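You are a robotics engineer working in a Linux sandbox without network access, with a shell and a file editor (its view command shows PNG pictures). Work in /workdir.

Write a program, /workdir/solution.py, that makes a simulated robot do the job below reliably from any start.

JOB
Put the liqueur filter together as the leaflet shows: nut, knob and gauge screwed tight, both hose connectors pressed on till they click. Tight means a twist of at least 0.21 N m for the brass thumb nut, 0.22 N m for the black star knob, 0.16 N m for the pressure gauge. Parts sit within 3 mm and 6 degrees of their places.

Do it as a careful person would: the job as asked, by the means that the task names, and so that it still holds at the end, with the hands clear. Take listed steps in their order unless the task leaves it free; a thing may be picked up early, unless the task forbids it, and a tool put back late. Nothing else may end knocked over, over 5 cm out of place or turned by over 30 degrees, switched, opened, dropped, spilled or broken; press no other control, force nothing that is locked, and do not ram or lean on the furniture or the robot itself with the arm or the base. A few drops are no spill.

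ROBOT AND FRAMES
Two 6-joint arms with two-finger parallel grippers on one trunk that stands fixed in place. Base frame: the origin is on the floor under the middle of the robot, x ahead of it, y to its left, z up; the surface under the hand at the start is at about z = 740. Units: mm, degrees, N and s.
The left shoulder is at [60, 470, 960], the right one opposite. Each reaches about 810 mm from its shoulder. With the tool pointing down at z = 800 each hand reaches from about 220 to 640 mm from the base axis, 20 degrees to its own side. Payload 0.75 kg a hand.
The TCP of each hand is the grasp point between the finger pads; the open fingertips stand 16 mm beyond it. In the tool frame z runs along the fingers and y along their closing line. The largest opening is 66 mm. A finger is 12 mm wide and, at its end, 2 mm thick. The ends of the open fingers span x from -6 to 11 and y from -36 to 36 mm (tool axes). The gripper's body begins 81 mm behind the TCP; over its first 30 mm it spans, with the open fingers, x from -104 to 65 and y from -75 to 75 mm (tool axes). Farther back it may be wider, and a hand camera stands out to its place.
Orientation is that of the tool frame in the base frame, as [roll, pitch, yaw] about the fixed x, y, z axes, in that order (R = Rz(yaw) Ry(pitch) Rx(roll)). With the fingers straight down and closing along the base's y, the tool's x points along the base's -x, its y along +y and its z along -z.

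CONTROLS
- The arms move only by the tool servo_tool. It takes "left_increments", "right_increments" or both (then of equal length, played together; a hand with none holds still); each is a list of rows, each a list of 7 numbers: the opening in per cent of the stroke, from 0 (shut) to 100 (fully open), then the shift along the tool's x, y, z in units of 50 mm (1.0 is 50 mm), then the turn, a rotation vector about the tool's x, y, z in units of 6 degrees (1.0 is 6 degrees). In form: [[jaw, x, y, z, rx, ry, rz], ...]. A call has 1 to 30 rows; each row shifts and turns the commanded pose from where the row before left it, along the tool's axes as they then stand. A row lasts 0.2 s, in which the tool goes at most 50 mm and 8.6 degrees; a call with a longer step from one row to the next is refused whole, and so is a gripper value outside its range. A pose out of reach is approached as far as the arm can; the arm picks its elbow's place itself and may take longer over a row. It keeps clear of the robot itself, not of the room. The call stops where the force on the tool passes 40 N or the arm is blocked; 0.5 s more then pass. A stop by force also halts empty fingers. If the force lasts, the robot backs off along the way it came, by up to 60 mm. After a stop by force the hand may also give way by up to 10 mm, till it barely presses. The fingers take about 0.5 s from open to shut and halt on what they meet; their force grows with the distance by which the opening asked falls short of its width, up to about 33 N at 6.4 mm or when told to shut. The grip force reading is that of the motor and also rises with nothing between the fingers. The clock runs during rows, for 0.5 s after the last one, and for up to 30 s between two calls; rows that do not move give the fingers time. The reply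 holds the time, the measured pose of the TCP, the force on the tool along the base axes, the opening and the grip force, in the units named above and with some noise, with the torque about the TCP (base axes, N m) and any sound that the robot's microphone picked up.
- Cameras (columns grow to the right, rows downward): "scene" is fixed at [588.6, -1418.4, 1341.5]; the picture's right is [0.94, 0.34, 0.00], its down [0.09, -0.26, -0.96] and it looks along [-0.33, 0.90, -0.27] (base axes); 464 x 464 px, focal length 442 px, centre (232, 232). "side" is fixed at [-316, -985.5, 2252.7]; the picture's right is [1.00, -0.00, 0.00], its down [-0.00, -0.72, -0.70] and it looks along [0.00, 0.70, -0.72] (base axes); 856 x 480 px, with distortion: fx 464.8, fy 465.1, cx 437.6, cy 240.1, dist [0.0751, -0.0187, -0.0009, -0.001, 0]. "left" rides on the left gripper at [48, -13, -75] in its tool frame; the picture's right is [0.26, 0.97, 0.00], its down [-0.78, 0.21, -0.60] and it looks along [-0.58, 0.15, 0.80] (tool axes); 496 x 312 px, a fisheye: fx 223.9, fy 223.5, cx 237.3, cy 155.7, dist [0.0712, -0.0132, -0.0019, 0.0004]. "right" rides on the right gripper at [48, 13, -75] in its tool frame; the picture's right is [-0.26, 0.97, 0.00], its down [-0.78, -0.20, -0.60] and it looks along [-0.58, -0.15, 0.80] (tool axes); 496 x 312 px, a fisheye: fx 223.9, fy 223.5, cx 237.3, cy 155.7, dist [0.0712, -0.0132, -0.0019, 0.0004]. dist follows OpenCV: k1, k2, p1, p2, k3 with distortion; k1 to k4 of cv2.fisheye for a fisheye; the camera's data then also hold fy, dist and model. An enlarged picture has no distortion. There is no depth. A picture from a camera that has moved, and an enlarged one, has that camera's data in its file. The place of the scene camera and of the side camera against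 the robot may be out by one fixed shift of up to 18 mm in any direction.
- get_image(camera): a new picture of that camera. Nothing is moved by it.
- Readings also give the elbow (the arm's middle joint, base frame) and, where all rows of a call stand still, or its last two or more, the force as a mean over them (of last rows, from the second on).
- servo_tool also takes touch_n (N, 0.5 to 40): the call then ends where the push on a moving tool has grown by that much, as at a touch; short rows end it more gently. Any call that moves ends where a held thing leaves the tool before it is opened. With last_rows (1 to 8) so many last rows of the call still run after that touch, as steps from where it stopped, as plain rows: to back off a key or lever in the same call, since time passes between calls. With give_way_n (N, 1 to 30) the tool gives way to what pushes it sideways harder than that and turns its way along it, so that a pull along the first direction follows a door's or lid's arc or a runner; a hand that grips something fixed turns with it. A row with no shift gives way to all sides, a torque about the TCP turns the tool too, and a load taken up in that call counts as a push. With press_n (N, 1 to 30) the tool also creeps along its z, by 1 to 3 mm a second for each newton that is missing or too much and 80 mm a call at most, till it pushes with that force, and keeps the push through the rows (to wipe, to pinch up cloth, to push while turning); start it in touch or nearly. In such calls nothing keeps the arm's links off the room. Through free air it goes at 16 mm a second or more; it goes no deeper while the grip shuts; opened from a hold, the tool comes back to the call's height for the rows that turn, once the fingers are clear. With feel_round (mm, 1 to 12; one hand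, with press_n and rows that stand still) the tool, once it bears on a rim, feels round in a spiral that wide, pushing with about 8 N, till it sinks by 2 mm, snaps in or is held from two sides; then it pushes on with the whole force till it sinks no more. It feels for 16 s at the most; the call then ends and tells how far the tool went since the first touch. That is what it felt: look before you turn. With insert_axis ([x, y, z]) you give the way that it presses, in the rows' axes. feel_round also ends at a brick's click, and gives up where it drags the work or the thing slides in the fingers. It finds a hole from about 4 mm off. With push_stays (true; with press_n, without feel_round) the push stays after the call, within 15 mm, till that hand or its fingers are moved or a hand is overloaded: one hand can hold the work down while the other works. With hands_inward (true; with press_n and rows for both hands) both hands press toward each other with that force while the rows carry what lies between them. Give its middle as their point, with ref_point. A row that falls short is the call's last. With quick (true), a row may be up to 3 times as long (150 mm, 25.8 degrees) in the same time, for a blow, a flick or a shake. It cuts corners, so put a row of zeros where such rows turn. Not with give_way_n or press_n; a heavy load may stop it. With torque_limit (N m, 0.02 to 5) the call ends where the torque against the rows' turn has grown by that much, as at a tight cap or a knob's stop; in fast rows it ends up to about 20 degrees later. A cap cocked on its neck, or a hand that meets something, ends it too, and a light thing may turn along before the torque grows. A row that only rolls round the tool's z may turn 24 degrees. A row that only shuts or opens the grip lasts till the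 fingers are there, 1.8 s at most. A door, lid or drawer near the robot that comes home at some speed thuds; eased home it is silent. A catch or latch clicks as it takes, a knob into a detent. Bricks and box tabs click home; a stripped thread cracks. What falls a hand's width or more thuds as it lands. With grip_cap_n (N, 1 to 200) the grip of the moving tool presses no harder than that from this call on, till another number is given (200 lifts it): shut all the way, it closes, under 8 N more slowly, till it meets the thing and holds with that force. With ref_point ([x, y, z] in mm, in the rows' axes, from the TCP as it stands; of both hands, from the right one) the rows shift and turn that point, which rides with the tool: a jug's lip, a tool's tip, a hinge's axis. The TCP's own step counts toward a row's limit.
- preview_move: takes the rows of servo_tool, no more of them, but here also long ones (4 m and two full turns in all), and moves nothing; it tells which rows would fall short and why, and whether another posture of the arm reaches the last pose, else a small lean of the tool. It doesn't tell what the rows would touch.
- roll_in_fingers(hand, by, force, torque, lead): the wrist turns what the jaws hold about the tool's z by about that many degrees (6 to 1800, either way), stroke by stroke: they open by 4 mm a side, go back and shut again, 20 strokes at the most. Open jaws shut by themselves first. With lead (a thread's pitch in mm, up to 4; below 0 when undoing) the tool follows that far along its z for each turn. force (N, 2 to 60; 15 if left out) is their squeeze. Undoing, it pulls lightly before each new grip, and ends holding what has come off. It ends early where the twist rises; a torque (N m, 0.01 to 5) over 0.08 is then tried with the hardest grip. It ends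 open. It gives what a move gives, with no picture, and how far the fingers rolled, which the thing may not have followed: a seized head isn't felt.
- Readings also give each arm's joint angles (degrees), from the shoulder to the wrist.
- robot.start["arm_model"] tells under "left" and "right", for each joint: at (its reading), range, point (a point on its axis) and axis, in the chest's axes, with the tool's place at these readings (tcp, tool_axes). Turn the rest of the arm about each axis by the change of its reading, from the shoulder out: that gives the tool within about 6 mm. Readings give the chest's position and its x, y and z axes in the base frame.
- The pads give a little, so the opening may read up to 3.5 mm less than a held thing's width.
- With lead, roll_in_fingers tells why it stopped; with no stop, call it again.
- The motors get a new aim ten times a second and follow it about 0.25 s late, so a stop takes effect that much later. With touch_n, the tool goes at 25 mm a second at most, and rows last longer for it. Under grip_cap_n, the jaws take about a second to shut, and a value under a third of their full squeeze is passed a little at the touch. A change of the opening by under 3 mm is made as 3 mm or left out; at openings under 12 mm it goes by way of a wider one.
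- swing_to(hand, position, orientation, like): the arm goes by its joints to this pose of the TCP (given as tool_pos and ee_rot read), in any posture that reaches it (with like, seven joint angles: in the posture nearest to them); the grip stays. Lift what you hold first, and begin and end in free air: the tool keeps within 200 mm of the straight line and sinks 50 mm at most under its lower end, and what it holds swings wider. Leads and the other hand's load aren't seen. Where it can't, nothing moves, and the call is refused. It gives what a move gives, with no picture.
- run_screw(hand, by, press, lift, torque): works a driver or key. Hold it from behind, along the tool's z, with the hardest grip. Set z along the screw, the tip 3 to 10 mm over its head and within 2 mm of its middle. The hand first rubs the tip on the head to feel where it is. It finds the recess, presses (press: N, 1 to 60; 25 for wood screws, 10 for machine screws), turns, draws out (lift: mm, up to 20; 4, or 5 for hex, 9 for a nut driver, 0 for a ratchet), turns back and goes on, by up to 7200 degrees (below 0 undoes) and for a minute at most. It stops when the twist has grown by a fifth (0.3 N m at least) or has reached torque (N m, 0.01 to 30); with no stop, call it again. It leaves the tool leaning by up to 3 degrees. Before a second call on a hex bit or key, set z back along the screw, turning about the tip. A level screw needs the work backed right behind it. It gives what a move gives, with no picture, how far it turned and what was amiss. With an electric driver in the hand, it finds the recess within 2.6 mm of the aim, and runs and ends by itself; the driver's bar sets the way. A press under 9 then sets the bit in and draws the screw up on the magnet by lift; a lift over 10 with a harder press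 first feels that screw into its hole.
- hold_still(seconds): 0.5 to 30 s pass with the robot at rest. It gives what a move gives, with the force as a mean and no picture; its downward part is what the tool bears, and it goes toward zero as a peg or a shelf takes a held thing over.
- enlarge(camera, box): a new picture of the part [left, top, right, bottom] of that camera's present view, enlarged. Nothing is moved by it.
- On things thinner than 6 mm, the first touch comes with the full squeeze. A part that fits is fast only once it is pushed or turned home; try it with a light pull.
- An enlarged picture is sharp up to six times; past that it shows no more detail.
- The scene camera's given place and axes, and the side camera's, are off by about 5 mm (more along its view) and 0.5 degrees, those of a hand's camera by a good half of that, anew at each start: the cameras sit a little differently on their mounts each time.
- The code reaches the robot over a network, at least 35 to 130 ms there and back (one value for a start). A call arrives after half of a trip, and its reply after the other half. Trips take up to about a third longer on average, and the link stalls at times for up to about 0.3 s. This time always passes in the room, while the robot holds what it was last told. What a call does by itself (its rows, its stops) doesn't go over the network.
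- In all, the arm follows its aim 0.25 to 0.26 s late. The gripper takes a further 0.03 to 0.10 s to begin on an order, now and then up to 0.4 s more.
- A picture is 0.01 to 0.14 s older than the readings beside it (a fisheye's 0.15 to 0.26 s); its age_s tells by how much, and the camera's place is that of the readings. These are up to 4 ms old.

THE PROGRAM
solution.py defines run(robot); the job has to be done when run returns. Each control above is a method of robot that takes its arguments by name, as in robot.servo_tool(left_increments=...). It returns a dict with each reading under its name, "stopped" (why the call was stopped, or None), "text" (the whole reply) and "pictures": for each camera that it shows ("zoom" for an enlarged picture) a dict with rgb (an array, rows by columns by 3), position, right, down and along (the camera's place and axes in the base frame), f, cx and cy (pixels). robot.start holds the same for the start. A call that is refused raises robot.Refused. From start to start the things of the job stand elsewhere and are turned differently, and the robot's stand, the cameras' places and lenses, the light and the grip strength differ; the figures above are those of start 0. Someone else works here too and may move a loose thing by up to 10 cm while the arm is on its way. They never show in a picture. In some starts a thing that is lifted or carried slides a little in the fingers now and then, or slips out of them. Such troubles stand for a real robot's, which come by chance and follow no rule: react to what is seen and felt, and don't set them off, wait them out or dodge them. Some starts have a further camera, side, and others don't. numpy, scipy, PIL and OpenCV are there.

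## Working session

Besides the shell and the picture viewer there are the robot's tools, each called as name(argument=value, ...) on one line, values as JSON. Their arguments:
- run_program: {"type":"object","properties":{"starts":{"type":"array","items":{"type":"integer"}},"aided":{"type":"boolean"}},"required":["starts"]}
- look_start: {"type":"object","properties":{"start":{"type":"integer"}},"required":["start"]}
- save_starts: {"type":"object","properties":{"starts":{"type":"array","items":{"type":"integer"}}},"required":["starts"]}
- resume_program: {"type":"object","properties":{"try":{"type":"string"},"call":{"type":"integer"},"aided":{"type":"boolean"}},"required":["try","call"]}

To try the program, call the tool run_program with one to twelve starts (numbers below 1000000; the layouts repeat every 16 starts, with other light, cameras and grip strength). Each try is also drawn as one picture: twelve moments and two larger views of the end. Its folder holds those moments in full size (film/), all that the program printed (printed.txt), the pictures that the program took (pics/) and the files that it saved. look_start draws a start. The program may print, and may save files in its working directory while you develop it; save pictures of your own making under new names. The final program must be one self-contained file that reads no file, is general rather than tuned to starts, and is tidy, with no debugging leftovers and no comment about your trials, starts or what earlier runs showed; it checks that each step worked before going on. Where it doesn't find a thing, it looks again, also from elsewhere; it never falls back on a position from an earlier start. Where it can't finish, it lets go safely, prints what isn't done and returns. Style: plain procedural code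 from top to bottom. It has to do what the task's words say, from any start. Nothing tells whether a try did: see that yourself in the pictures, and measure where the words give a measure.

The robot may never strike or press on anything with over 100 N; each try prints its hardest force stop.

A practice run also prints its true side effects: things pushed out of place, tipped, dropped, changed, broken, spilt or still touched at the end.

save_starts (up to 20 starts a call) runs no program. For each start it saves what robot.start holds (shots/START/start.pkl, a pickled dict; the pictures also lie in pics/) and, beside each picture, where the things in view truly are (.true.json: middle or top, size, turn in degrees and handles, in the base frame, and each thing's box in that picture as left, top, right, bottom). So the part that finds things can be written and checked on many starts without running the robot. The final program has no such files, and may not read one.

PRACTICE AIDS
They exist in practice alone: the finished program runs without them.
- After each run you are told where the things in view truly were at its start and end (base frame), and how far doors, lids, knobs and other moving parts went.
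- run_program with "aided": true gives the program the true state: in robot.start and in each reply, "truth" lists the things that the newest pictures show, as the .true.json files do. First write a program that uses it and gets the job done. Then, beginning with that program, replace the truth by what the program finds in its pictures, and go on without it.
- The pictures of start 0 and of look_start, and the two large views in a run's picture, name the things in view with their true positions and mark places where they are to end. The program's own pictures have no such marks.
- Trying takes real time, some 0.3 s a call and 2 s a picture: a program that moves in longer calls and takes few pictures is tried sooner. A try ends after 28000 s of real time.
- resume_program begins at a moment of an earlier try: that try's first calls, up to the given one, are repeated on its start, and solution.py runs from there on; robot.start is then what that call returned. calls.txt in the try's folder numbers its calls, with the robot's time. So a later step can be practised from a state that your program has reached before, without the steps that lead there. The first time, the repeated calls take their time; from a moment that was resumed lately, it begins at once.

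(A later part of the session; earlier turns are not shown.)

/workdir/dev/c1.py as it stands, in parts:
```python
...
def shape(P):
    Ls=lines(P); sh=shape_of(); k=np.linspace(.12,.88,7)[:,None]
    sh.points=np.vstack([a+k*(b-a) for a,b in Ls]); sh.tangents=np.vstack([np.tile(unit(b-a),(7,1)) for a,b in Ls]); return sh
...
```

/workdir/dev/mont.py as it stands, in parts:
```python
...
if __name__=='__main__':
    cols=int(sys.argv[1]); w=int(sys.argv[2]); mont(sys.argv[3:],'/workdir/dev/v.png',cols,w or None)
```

```bash
cd /workdir && cat dev/src/s1_core.py; cat dev/devhooks.py; cat dev/t_full.py
```

```text
"""Puts the liqueur filter together: ring, discs and pads, nut, bell, knob, gauge, hose connectors."""
from types import SimpleNamespace as Bag

import cv2
import numpy as np
from scipy.spatial.transform import Rotation

HANDS = ("left", "right")
UP = np.array([0.0, 0.0, 1.0])
STROKE = 66.0
UPPER_ARM, ELBOW_BEND, FOREARM, HAND_LENGTH = 305.94, 11.31, 300.0, 199.8
JOINT_LOW = np.array([-170.0, -100.0, 23.0, -135.0, 14.0, -170.0])
JOINT_HIGH = np.array([170.0, 67.0, 170.0, 135.0, 122.0, 170.0])
FRICTION = np.array([0.27, 0.65, 0.38, 0.12, 0.1, 0.3])
STIFFNESS = np.array([2.0, 4.3, 3.8, 0.8, 1.45, 0.3])

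# Sections (x from, x to, y from, y to, z) through a finger, y counted outward from its pad.
FINGER = [[(-3.5, 7.5, 0, 2, 16), (-27, 30, 0, 20, -47)], [(-27, 30, 0, 20, -47), (-20, 22, 0, 22, -81)]]

TABLE = 740.0
PLATE, BOSS, SHOULDER, ROD_TOP = 24.0, 32.0, 117.0, 158.0
NIPPLE = {"red": (-66.0, -28.0), "blue": (66.0, -28.0)}
STUD = (65.9, 31.9)
BASE_PLACES = [(430, 0), (430, 130), (430, -130)]
STEEL = np.array([0.99, 0.99, 1.02])

S = Bag()


class Trouble(Exception):
    """A step did not work."""


# ---------------------------------------------------------------- geometry

def length(v):
    return np.linalg.norm(v, axis=-1)


def unit(v):
    v = np.asarray(v, float)
    return v / (length(v)[..., None] + 1e-12)


def from_rotvec(degrees):
    return cv2.Rodrigues(np.radians(np.asarray(degrees, float)))[0]


def to_rotvec(R):
    return Rotation.from_matrix(R).as_rotvec(degrees=True)


def plane_turn(degrees, i, j):
    c, s = np.cos(np.radians(degrees)), np.sin(np.radians(degrees))
    R = np.zeros(np.shape(c) + (3, 3))
    R[..., i, i], R[..., j, j], R[..., i, j], R[..., j, i], R[..., 3 - i - j, 3 - i - j] = c, c, -s, s, 1
    return R


def about_y(degrees):
    return plane_turn(degrees, 2, 0)


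def about_z(degrees):
    return plane_turn(degrees, 0, 1)


def angle(a, b):
    return np.degrees(np.arctan2(length(np.cross(a, b)), np.dot(a, b)))


def bearing(v):
    return np.degrees(np.arctan2(v[..., 1], v[..., 0]))


def tilt_of(T):
    return np.degrees(np.arccos(np.clip(T[..., 2, 2], -1, 1)))


def wrap(degrees):
    return (degrees + 180.0) % 360.0 - 180.0


def swing(a, b):
    """The shortest rotation that takes direction a to direction b."""
    axis = np.cross(a, b)
    if length(axis) < 1e-9:
        axis = np.cross(a, [0.3, 0.5, 0.8])
    return from_rotvec(unit(axis) * angle(a, b))


def pose(R, p):
    T = np.zeros(np.broadcast_shapes(np.shape(R)[:-2], np.shape(p)[:-1]) + (4, 4))
    T[..., :3, :3], T[..., :3, 3], T[..., 3, 3] = R, p, 1
    return T


def upright(p):
    return pose(np.eye(3), p)


def inverse(T):
    R = T[..., :3, :3].swapaxes(-1, -2)
    return pose(R, -(R @ T[..., :3, 3:])[..., 0])


def carry(T, points):
    points = np.asarray(points, float)
    return points @ T[..., :3, :3].swapaxes(-1, -2) + (T[..., None, :3, 3] if T.ndim > 2 and points.ndim > 1 else T[..., :3, 3])


def shifted(T, by):
    return pose(T[..., :3, :3], T[..., :3, 3] + by)


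def backed(T, by):
    """A tool pose drawn back along the fingers."""
    return shifted(T, -by * T[..., :3, 2])


def turned(T, R, centre):
    return pose(R @ T[:3, :3], centre + R @ (T[:3, 3] - centre))


def between(A, B, share):
    R = A[:3, :3] @ from_rotvec(share * to_rotvec(A[:3, :3].T @ B[:3, :3]))
    return pose(R, A[:3, 3] + share * (B[:3, 3] - A[:3, 3]))


def gap(A, B):
    """Distance and angle between two poses."""
    return length(A[:3, 3] - B[:3, 3]), np.degrees(np.arccos(np.clip(((A[:3, :3] * B[:3, :3]).sum() - 1) / 2, -1, 1)))


def pointing(heading, lean):
    """Tool axes with the camera behind the fingers, which lean towards the heading."""
    return about_z(heading) @ about_y(180.0 - lean)


def circle(radius, z, count):
    a = np.linspace(0, 2 * np.pi, int(count), endpoint=False)
    return np.c_[radius * np.cos(a), radius * np.sin(a), 0 * a + z]


# ---------------------------------------------------------------- the arms

def forward(arm, q):
    R = about_z(-arm.side * q[..., 0]) @ about_y(q[..., 1])
    p = arm.shoulder + R @ [60.0, 0.0, 300.0]
    R = R @ about_y(q[..., 2])
    p = p + FOREARM * R[..., 2]
    R = R @ about_z(-arm.side * q[..., 3]) @ about_y(q[..., 4]) @ about_z(-arm.side * q[..., 5])
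    return pose(R, p + HAND_LENGTH * R[..., 2])


def backward(arm, T):
    """Joint angles for a tool pose; a wrist out of reach gives an elbow angle below its limit."""
    d = T[..., :3, 3] - HAND_LENGTH * T[..., :3, 2] - arm.shoulder
    far = length(d)
    slope = np.degrees(np.arctan2(length(d[..., :2]), d[..., 2]))
    upper, fore = (np.degrees(np.arccos(np.clip((a * a + far * far - b * b) / (2 * a * far), -1, 1)))
                   for a, b in ((UPPER_ARM, FOREARM), (FOREARM, UPPER_ARM)))
    q2 = slope - upper - ELBOW_BEND
    q3 = slope + fore - q2 - np.maximum(0.0, far - UPPER_ARM - FOREARM)
    M = (about_z(bearing(d)) @ about_y(slope + fore)).swapaxes(-1, -2) @ T[..., :3, :3]
    return np.stack([-arm.side * bearing(d), q2, q3, -arm.side * bearing(M[..., 2]),
                     np.degrees(np.arccos(np.clip(M[..., 2, 2], -1, 1))), -arm.side * bearing(M[..., 2, :] * [-1, 1, 0])], -1)


def joints_for(arm, T):
    """What the joints read when the tool truly is at T."""
    q = backward(arm, T) - arm.fix[:6]
    q[..., 5] = wrap(q[..., 5])
    return q


def slack(q):
    """Degrees left to the nearest joint limit."""
    return np.minimum(q - JOINT_LOW, JOINT_HIGH - q).min(-1)


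def strain(q):
    """How awkward a posture is: without end beyond the joints' limits."""
    near = np.stack([(42 - q[..., 2]) / 12, (30 - q[..., 4]) / 10, (q[..., 4] - 108) / 10, (abs(q[..., 3]) - 30) / 70,
                     (abs(q[..., 5]) - 60) / 150, (abs(q[..., 5]) - 155) / 10], -1)
    return np.where(slack(q) > 0, (np.maximum(near, 0) ** 2).sum(-1), np.inf)


def read_pose(reply, name):
    return pose(Rotation.from_euler("xyz", reply[name + "_ee_rot"], degrees=True).as_matrix(), reply[name + "_tool_pos"])


def take_readings(reply):
    S.reply = reply
    S.clicks += any(sound in str(reply.get("heard")) for sound in ("snap", "click"))
    for arm in S.arms:
        arm.read = read_pose(reply, arm.name)
        arm.q = backward(arm, arm.read)
        arm.width = reply[arm.name + "_width"]
        arm.force = np.array(reply.get(arm.name + "_mean force") or reply[arm.name + "_force"])
        arm.torque = np.array(reply[arm.name + "_wrist_torque"])


def other(arm):
    return S.arms[arm is S.arms[0]]


def tool(arm):
    return forward(arm, arm.q + arm.fix[:6])


def camera_pose(picture):
    u, _, vt = np.linalg.svd(np.array([picture["right"], picture["down"], picture["along"]]).T)
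    return pose(u @ vt, picture["position"])


def begin(robot):
    S.robot, S.arms, S.stack, S.bell_on, S.base, S.boards, S.parts = robot, [], 0.0, False, None, [], list_parts()
    S.back, S.clicks, S.busy = np.full(GRID.shape[1], 610.0), 0, None
    for name, side in zip(HANDS, (1, -1)):
        shoulder = np.add(robot.start["chest position"], robot.start["arm_model"][name]["point"][1])
        S.arms.append(Bag(name=name, side=side, shoulder=shoulder, fix=np.zeros(12), seat=np.zeros(3), seat_doubt=3.0,
                          jaw=STROKE, held=None, clamp=0.0, friction=FRICTION, gain=1.0, tint=np.ones(3, np.float32)))
    take_readings(robot.start)
    for arm in S.arms:
        forget_lead(arm)
        arm.mount = inverse(arm.read) @ camera_pose(robot.start["pictures"][arm.name])
        arm.lens = lens_of(robot.start["pictures"][arm.name])
        even_out(arm, robot.start["pictures"][arm.name])
        arm.open_view = develop(arm, robot.start["pictures"][arm.name])
import pickle, time, os
np.set_printoptions(suppress=True, precision=2, linewidth=200)
def log(*a): print(*a, file=open('log.txt','a'))
def truth(name, reply=None):
    return [t for t in (reply or S.robot.start)['truth'] if t['name'] == name]
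def slim(pic):
    return {k: (v.name if k == 'arm' else v) for k, v in vars(pic).items() if k not in ('soft', 'covered', 'tone')}
class Counted:
    def __init__(s, robot, n=0): s.r, s.n, s.start = robot, n, robot.start
    def __getattr__(s, k):
        f = getattr(s.r, k)
        if k == 'Refused': return f
        def g(*a, **o):
            s.n += 1
            s.last = f(*a, **o)
            return s.last
        return g
def save_state(tag):
    d = {k: v for k, v in vars(S).items() if k not in ('robot', 'last')}
    pickle.dump((d, S.robot.n), open('state_%s.pkl' % tag, 'wb')); log('STATE', tag, 'call', S.robot.n)
def load_state(robot, path):
    d, n = pickle.load(open('/workdir/runs/' + path, 'rb')); vars(S).update(d); S.robot = Counted(robot, n)
    for p, q in zip(S.parts, list_parts()): p.kind, p.place, p.hover, p.shunned = q.kind, q.place, q.hover, []
KEPT = []
def keep(tag, pic, **more):
    n = len(KEPT); KEPT.append(tag)
    pickle.dump(dict(slim(pic), tag=tag, fix=pic.arm.fix.copy(), mount=pic.arm.mount, truth=S.reply.get('truth'), **more), open('k%03d_%s.pkl' % (n, tag), 'wb'))
    return pic
def say(tag, arm):
    r = S.reply
    log(tag, 'n', S.robot.n, 't', r['t'], 'stop', r['stopped'], 'pos', tool(arm)[:3, 3], 'F', arm.force, 'T', arm.torque, 'w', arm.width, 'g', r[arm.name + '_gripper_force'],
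        {k: v for k, v in r.items() if not k.startswith(('left', 'right', 'chest')) and k not in ('t', 'stopped', 'text', 'pictures', 'truth', 'arm_model')} or '')
def peek(point, half=60, cam='scene'):
    c = S.fixed[cam]; d = np.array(point, float) - c['position']; z = d @ c['along']
    u, v, h = c['cx'] + c['f'] * (d @ c['right']) / z, c['cy'] + c['f'] * (d @ c['down']) / z, max(c['f'] * half / z, 25)
    r = S.robot.enlarge(camera=cam, box=[int(u - h), int(v - h), int(u + h), int(v + h)])
    return r.get('truth')
import sys as _sys
def _chain():
    f=_sys._getframe(2); names=[]
    while f and len(names)<4:
        n=f.f_code.co_name
        if n not in ('follow','w','run','<module>','persist','_ti','full','resume','<lambda>'): names.append(n)
        if n=='run': break
        f=f.f_back
    return '<'.join(names[:3])
def truth_of(part,near):
    c=[t for t in (S.reply.get('truth') or []) if t['name']==part.name]
    return min(c,key=lambda t:length(t['centre']-near)) if c else None
def trace():
    G=globals(); s0=send
    def w(arm,aims,**o):
        try: r=s0(arm,aims,**o)
        except Trouble: log('SLIP',S.reply['stopped'],arm.width,S.reply.get('heard'),tool(arm)[:3,3].round()); raise
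        R=S.reply; T=tool(arm)
        more={k:v for k,v in R.items() if not k.startswith(('left','right','chest')) and k not in ('t','stopped','text','pictures','truth','arm_model')}
        loc=carry(inverse(S.base),(T@arm.G if arm.held else T)[:3,3]) if S.base is not None else T[:3,3]
        log(f"  {S.robot.n} {R['t']:.0f}s {arm.name[0]} {_chain()} r{len(aims)} {'P' if arm.held else 'T'}{loc.round(1)} F{arm.force.round(0)} Tz{arm.torque@T[:3,2]:.2f} w{arm.width}",(r or '').replace('stopped in ','')[:90],{k:v for k,v in more.items() if not k.startswith('stop')} or '')
        return r
    G['send']=w
    c0=closeup
    def c(arm,points,margin=6):
        p=c0(arm,points,margin); S.last=p; S.tr=S.robot.last.get('truth') or []; S.lastn=S.robot.n; return p
    G['closeup']=c
    def wrap_(name,after):
        f0=G[name]
        def w(*a,**k):
            r=f0(*a,**k); after(r,*a); return r
        G[name]=w
    def err(part,T):
        c=[t for t in S.tr if t['name']==part.name]; B=[t for t in S.tr if t['name']=='filter base']
        if not c: return ''
        t=min(c,key=lambda t:length(t['centre']-middle_of(part,T))); out=f"err{(middle_of(part,T)-t['centre']).round(1)} tilt {angle(T[:3,2],UP):.1f}/{t['tilt']}"
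        if B: out+=f" true on base {carry(inverse(base_pose(*B[0]['centre'][:2],B[0]['yaw'])),t['centre']).round(1)}"
        return out
    def shot(tag,shape,T):
        p=S.last; im=np.ascontiguousarray(np.clip(p.rgb*1.2,0,255).astype(np.uint8))
        if T is not None:
            for u in outline(p,shape,T)[1]: cv2.circle(im,(int((u[0]-.5)*16),int((u[1]-.5)*16)),12,(0,255,0),-1,cv2.LINE_AA,4)
        cv2.imwrite('o%04d_%s.jpg'%(S.lastn,tag),im[...,::-1])
        pickle.dump(dict(pic=dict(slim(p),rgb=cv2.imencode('.png',p.rgb)[1]),arm=dict(vars(p.arm),open_view=None,held=p.arm.held and S.parts.index(p.arm.held) if 0 else None),T=T,truth=S.tr,base=S.base,boards=S.boards,stack=S.stack,bell=S.bell_on,
            parts=[q.T for q in S.parts],held=[k for k,q in enumerate(S.parts) if q is p.arm.held]),open('o%04d_%s.p'%(S.lastn,tag),'wb'))
    G['shot']=shot; G['err']=err
    f0=fit_part; best=[0,0,0]
    def fp(*a):
        r=f0(*a)
        if best[2]!=S.robot.n: best[:]=0,0,S.robot.n
        if r.merit>best[0]: best[:2]=r.merit,r.score
        return r
    G['fit_part']=fp; G['BEST']=best
    def a1(r,arm,part): log(f'LOOK {part.name} m{best[0]:.2f} s{best[1]:.2f}', 'GONE' if r is None else f'moved{(middle_of(part,r)-middle_of(part)).round(1)} '+err(part,r)); shot('look',part.kind.shape,r)
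    wrap_('look_closely',a1)
    def a2(r,arm): log(f'HAND {r} m{best[0]:.2f} s{best[1]:.2f} G{middle_of(arm.held,arm.G).round(1)} ax{arm.G[:3,2].round(3)}',err(arm.held,tool(arm)@arm.G)); shot('hand',arm.held.kind.shape,arm.G)
    wrap_('look_in_hand',a2)
    def a3(r,arm):
        B=[t for t in S.tr if t['name']=='filter base']
        log('BASE',None if r is None else (r[:3,3].round(1),round(bearing(r[:,0]),1),r[:2,2].round(3)),B and (B[0]['centre'],B[0]['yaw'])); shot('base',base_shape(True,S.stack,S.bell_on),r)
    wrap_('sight_base',a3)
    def a4(r,part,*a): log(f"PLAN {part.name} {r.grip.arm.name} lean {r.grip.lean} z{r.grip.z} open {r.ways[0].opening} cost {r.cost:.1f} stop {None if r.stop is None else (r.stop[:3,3].round(),r.stop[:3,2].round(1))}")
    wrap_('plan_carry',a4)
JL=[]
def record():
    G=globals(); s0=send
    def w(arm,aims,**o):
        q0,a0=arm.q.copy(),backward(arm,arm.aim); r=s0(arm,aims,**o)
        JL.append(dict(arm=arm.name,q0=q0,a0=a0,aims=backward(arm,np.array(aims)),q=arm.q.copy(),stop=r,held=arm.held and arm.held.kind.name,t=S.reply['t'],F=arm.force,T=arm.torque,o=o,chain=_chain()))
        pickle.dump(JL,open('joints.pkl','wb')); return r
    G['send']=w
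def run(robot): full(robot)
```

```bash
cd /workdir && cat > dev/sheet.py <<'E'
import sys,glob,cv2,numpy as np,os,re
d=sys.argv[1]; lo=int(sys.argv[2]) if len(sys.argv)>2 else 0; hi=int(sys.argv[3]) if len(sys.argv)>3 else 10**6
w=int(sys.argv[4]) if len(sys.argv)>4 else 112
out=sys.argv[5] if len(sys.argv)>5 else 'dev/v.png'
fs=sorted((int(os.path.basename(f).split('_')[0]),f) for f in glob.glob(d+'/pics/*_zoom.png'))
fs=[x for x in fs if lo<=x[0]<=hi]
cols=1568//w; rows=-(-len(fs)//cols); M=np.zeros((rows*w,cols*w,3),np.uint8)
for k,(n,f) in enumerate(fs):
    im=cv2.imread(f); s=w/max(im.shape[:2]); im=cv2.resize(im,None,fx=s,fy=s,interpolation=cv2.INTER_AREA)[:w,:w]
    cv2.putText(im,str(n),(2,12),0,0.42,(0,0,0),3,cv2.LINE_AA);cv2.putText(im,str(n),(2,12),0,0.42,(0,255,0),1,cv2.LINE_AA)
    y,x=k//cols*w,k%cols*w; M[y:y+im.shape[0],x:x+im.shape[1]]=im
cv2.imwrite(out,M); print(d,len(fs))
E
for d in runs/042_*; do python3 dev/sheet.py $d 105 99999 112 dev/sheet_${d##*start}.png; done; cat runs/042_start1013/pics/008_zoom.json | head -c 600
```

```text
runs/042_start1008 120
runs/042_start1010 119
runs/042_start1013 138
runs/042_start1015 129
runs/042_start1016 122
runs/042_start1017 114
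runs/042_start1018 118
runs/042_start1019 123
runs/042_start1020 118
runs/042_start1021 115
runs/042_start1022 127
runs/042_start1023 130
{"position": [467.0, -43.3, 1054.0], "right": [-0.1971, -0.858, 0.4742], "down": [-0.8276, 0.405, 0.3887], "along": [-0.5256, -0.3159, -0.7899], "f": 428.7, "cx": 263.2, "cy": 310.2, "age_s": 0.235}
```

View /workdir/dev/sheet_1013.png

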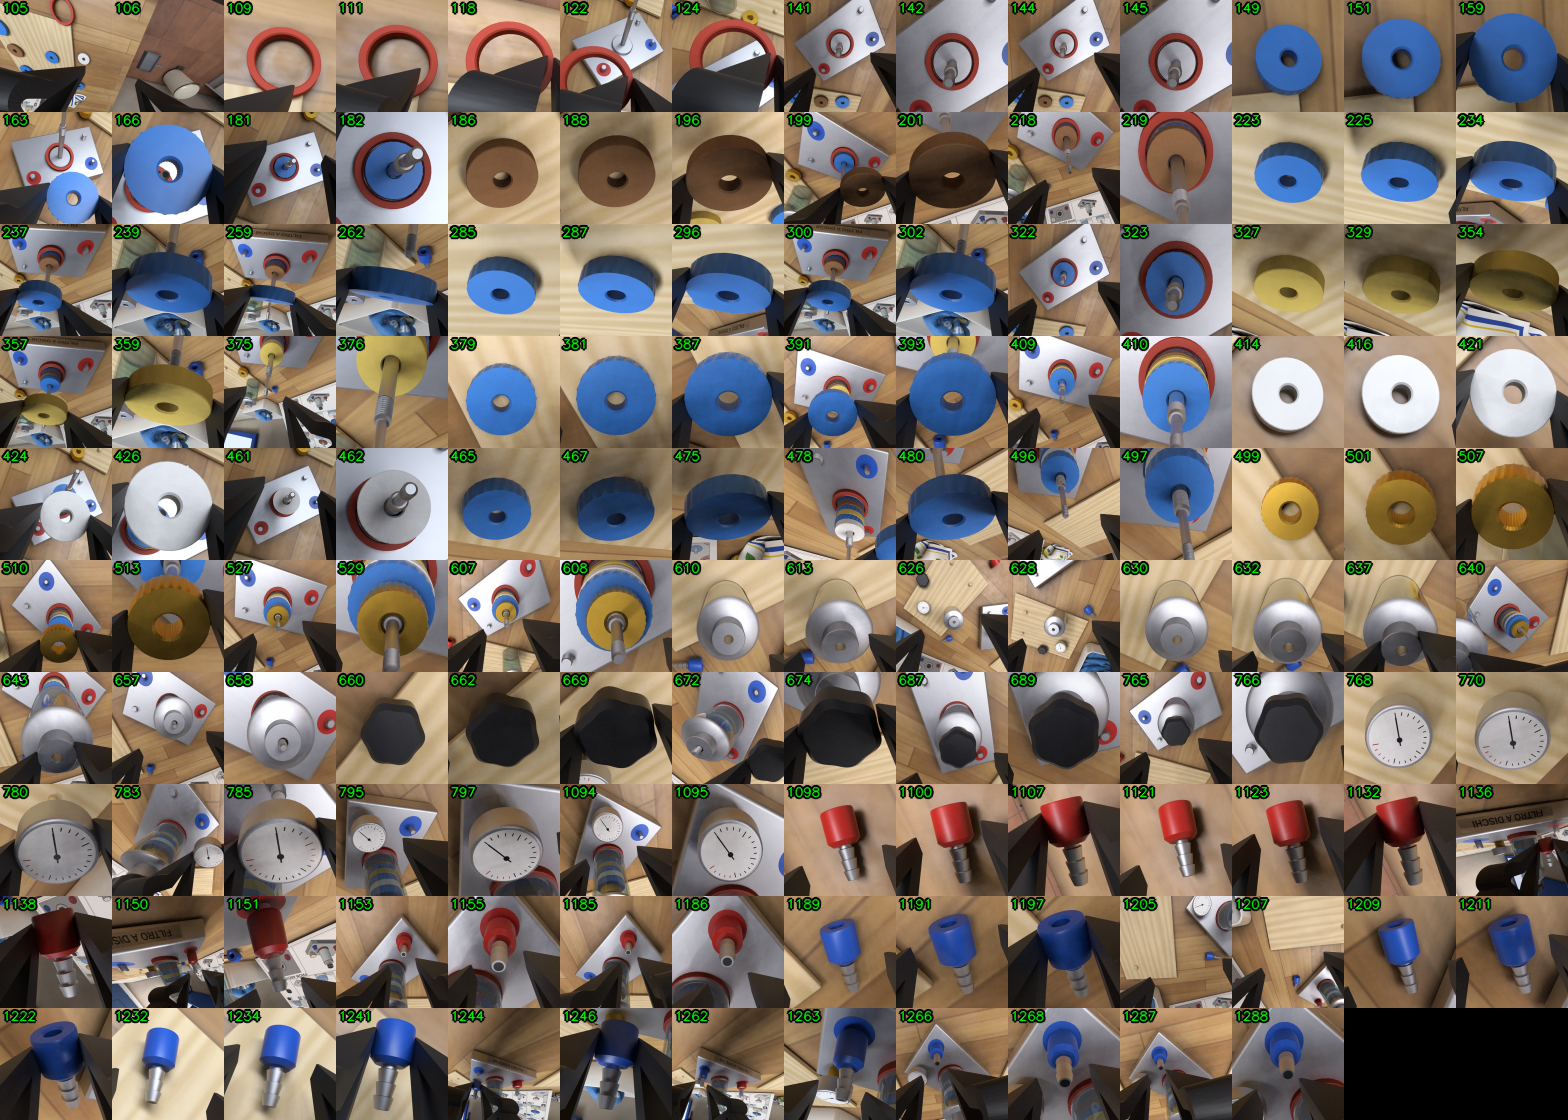

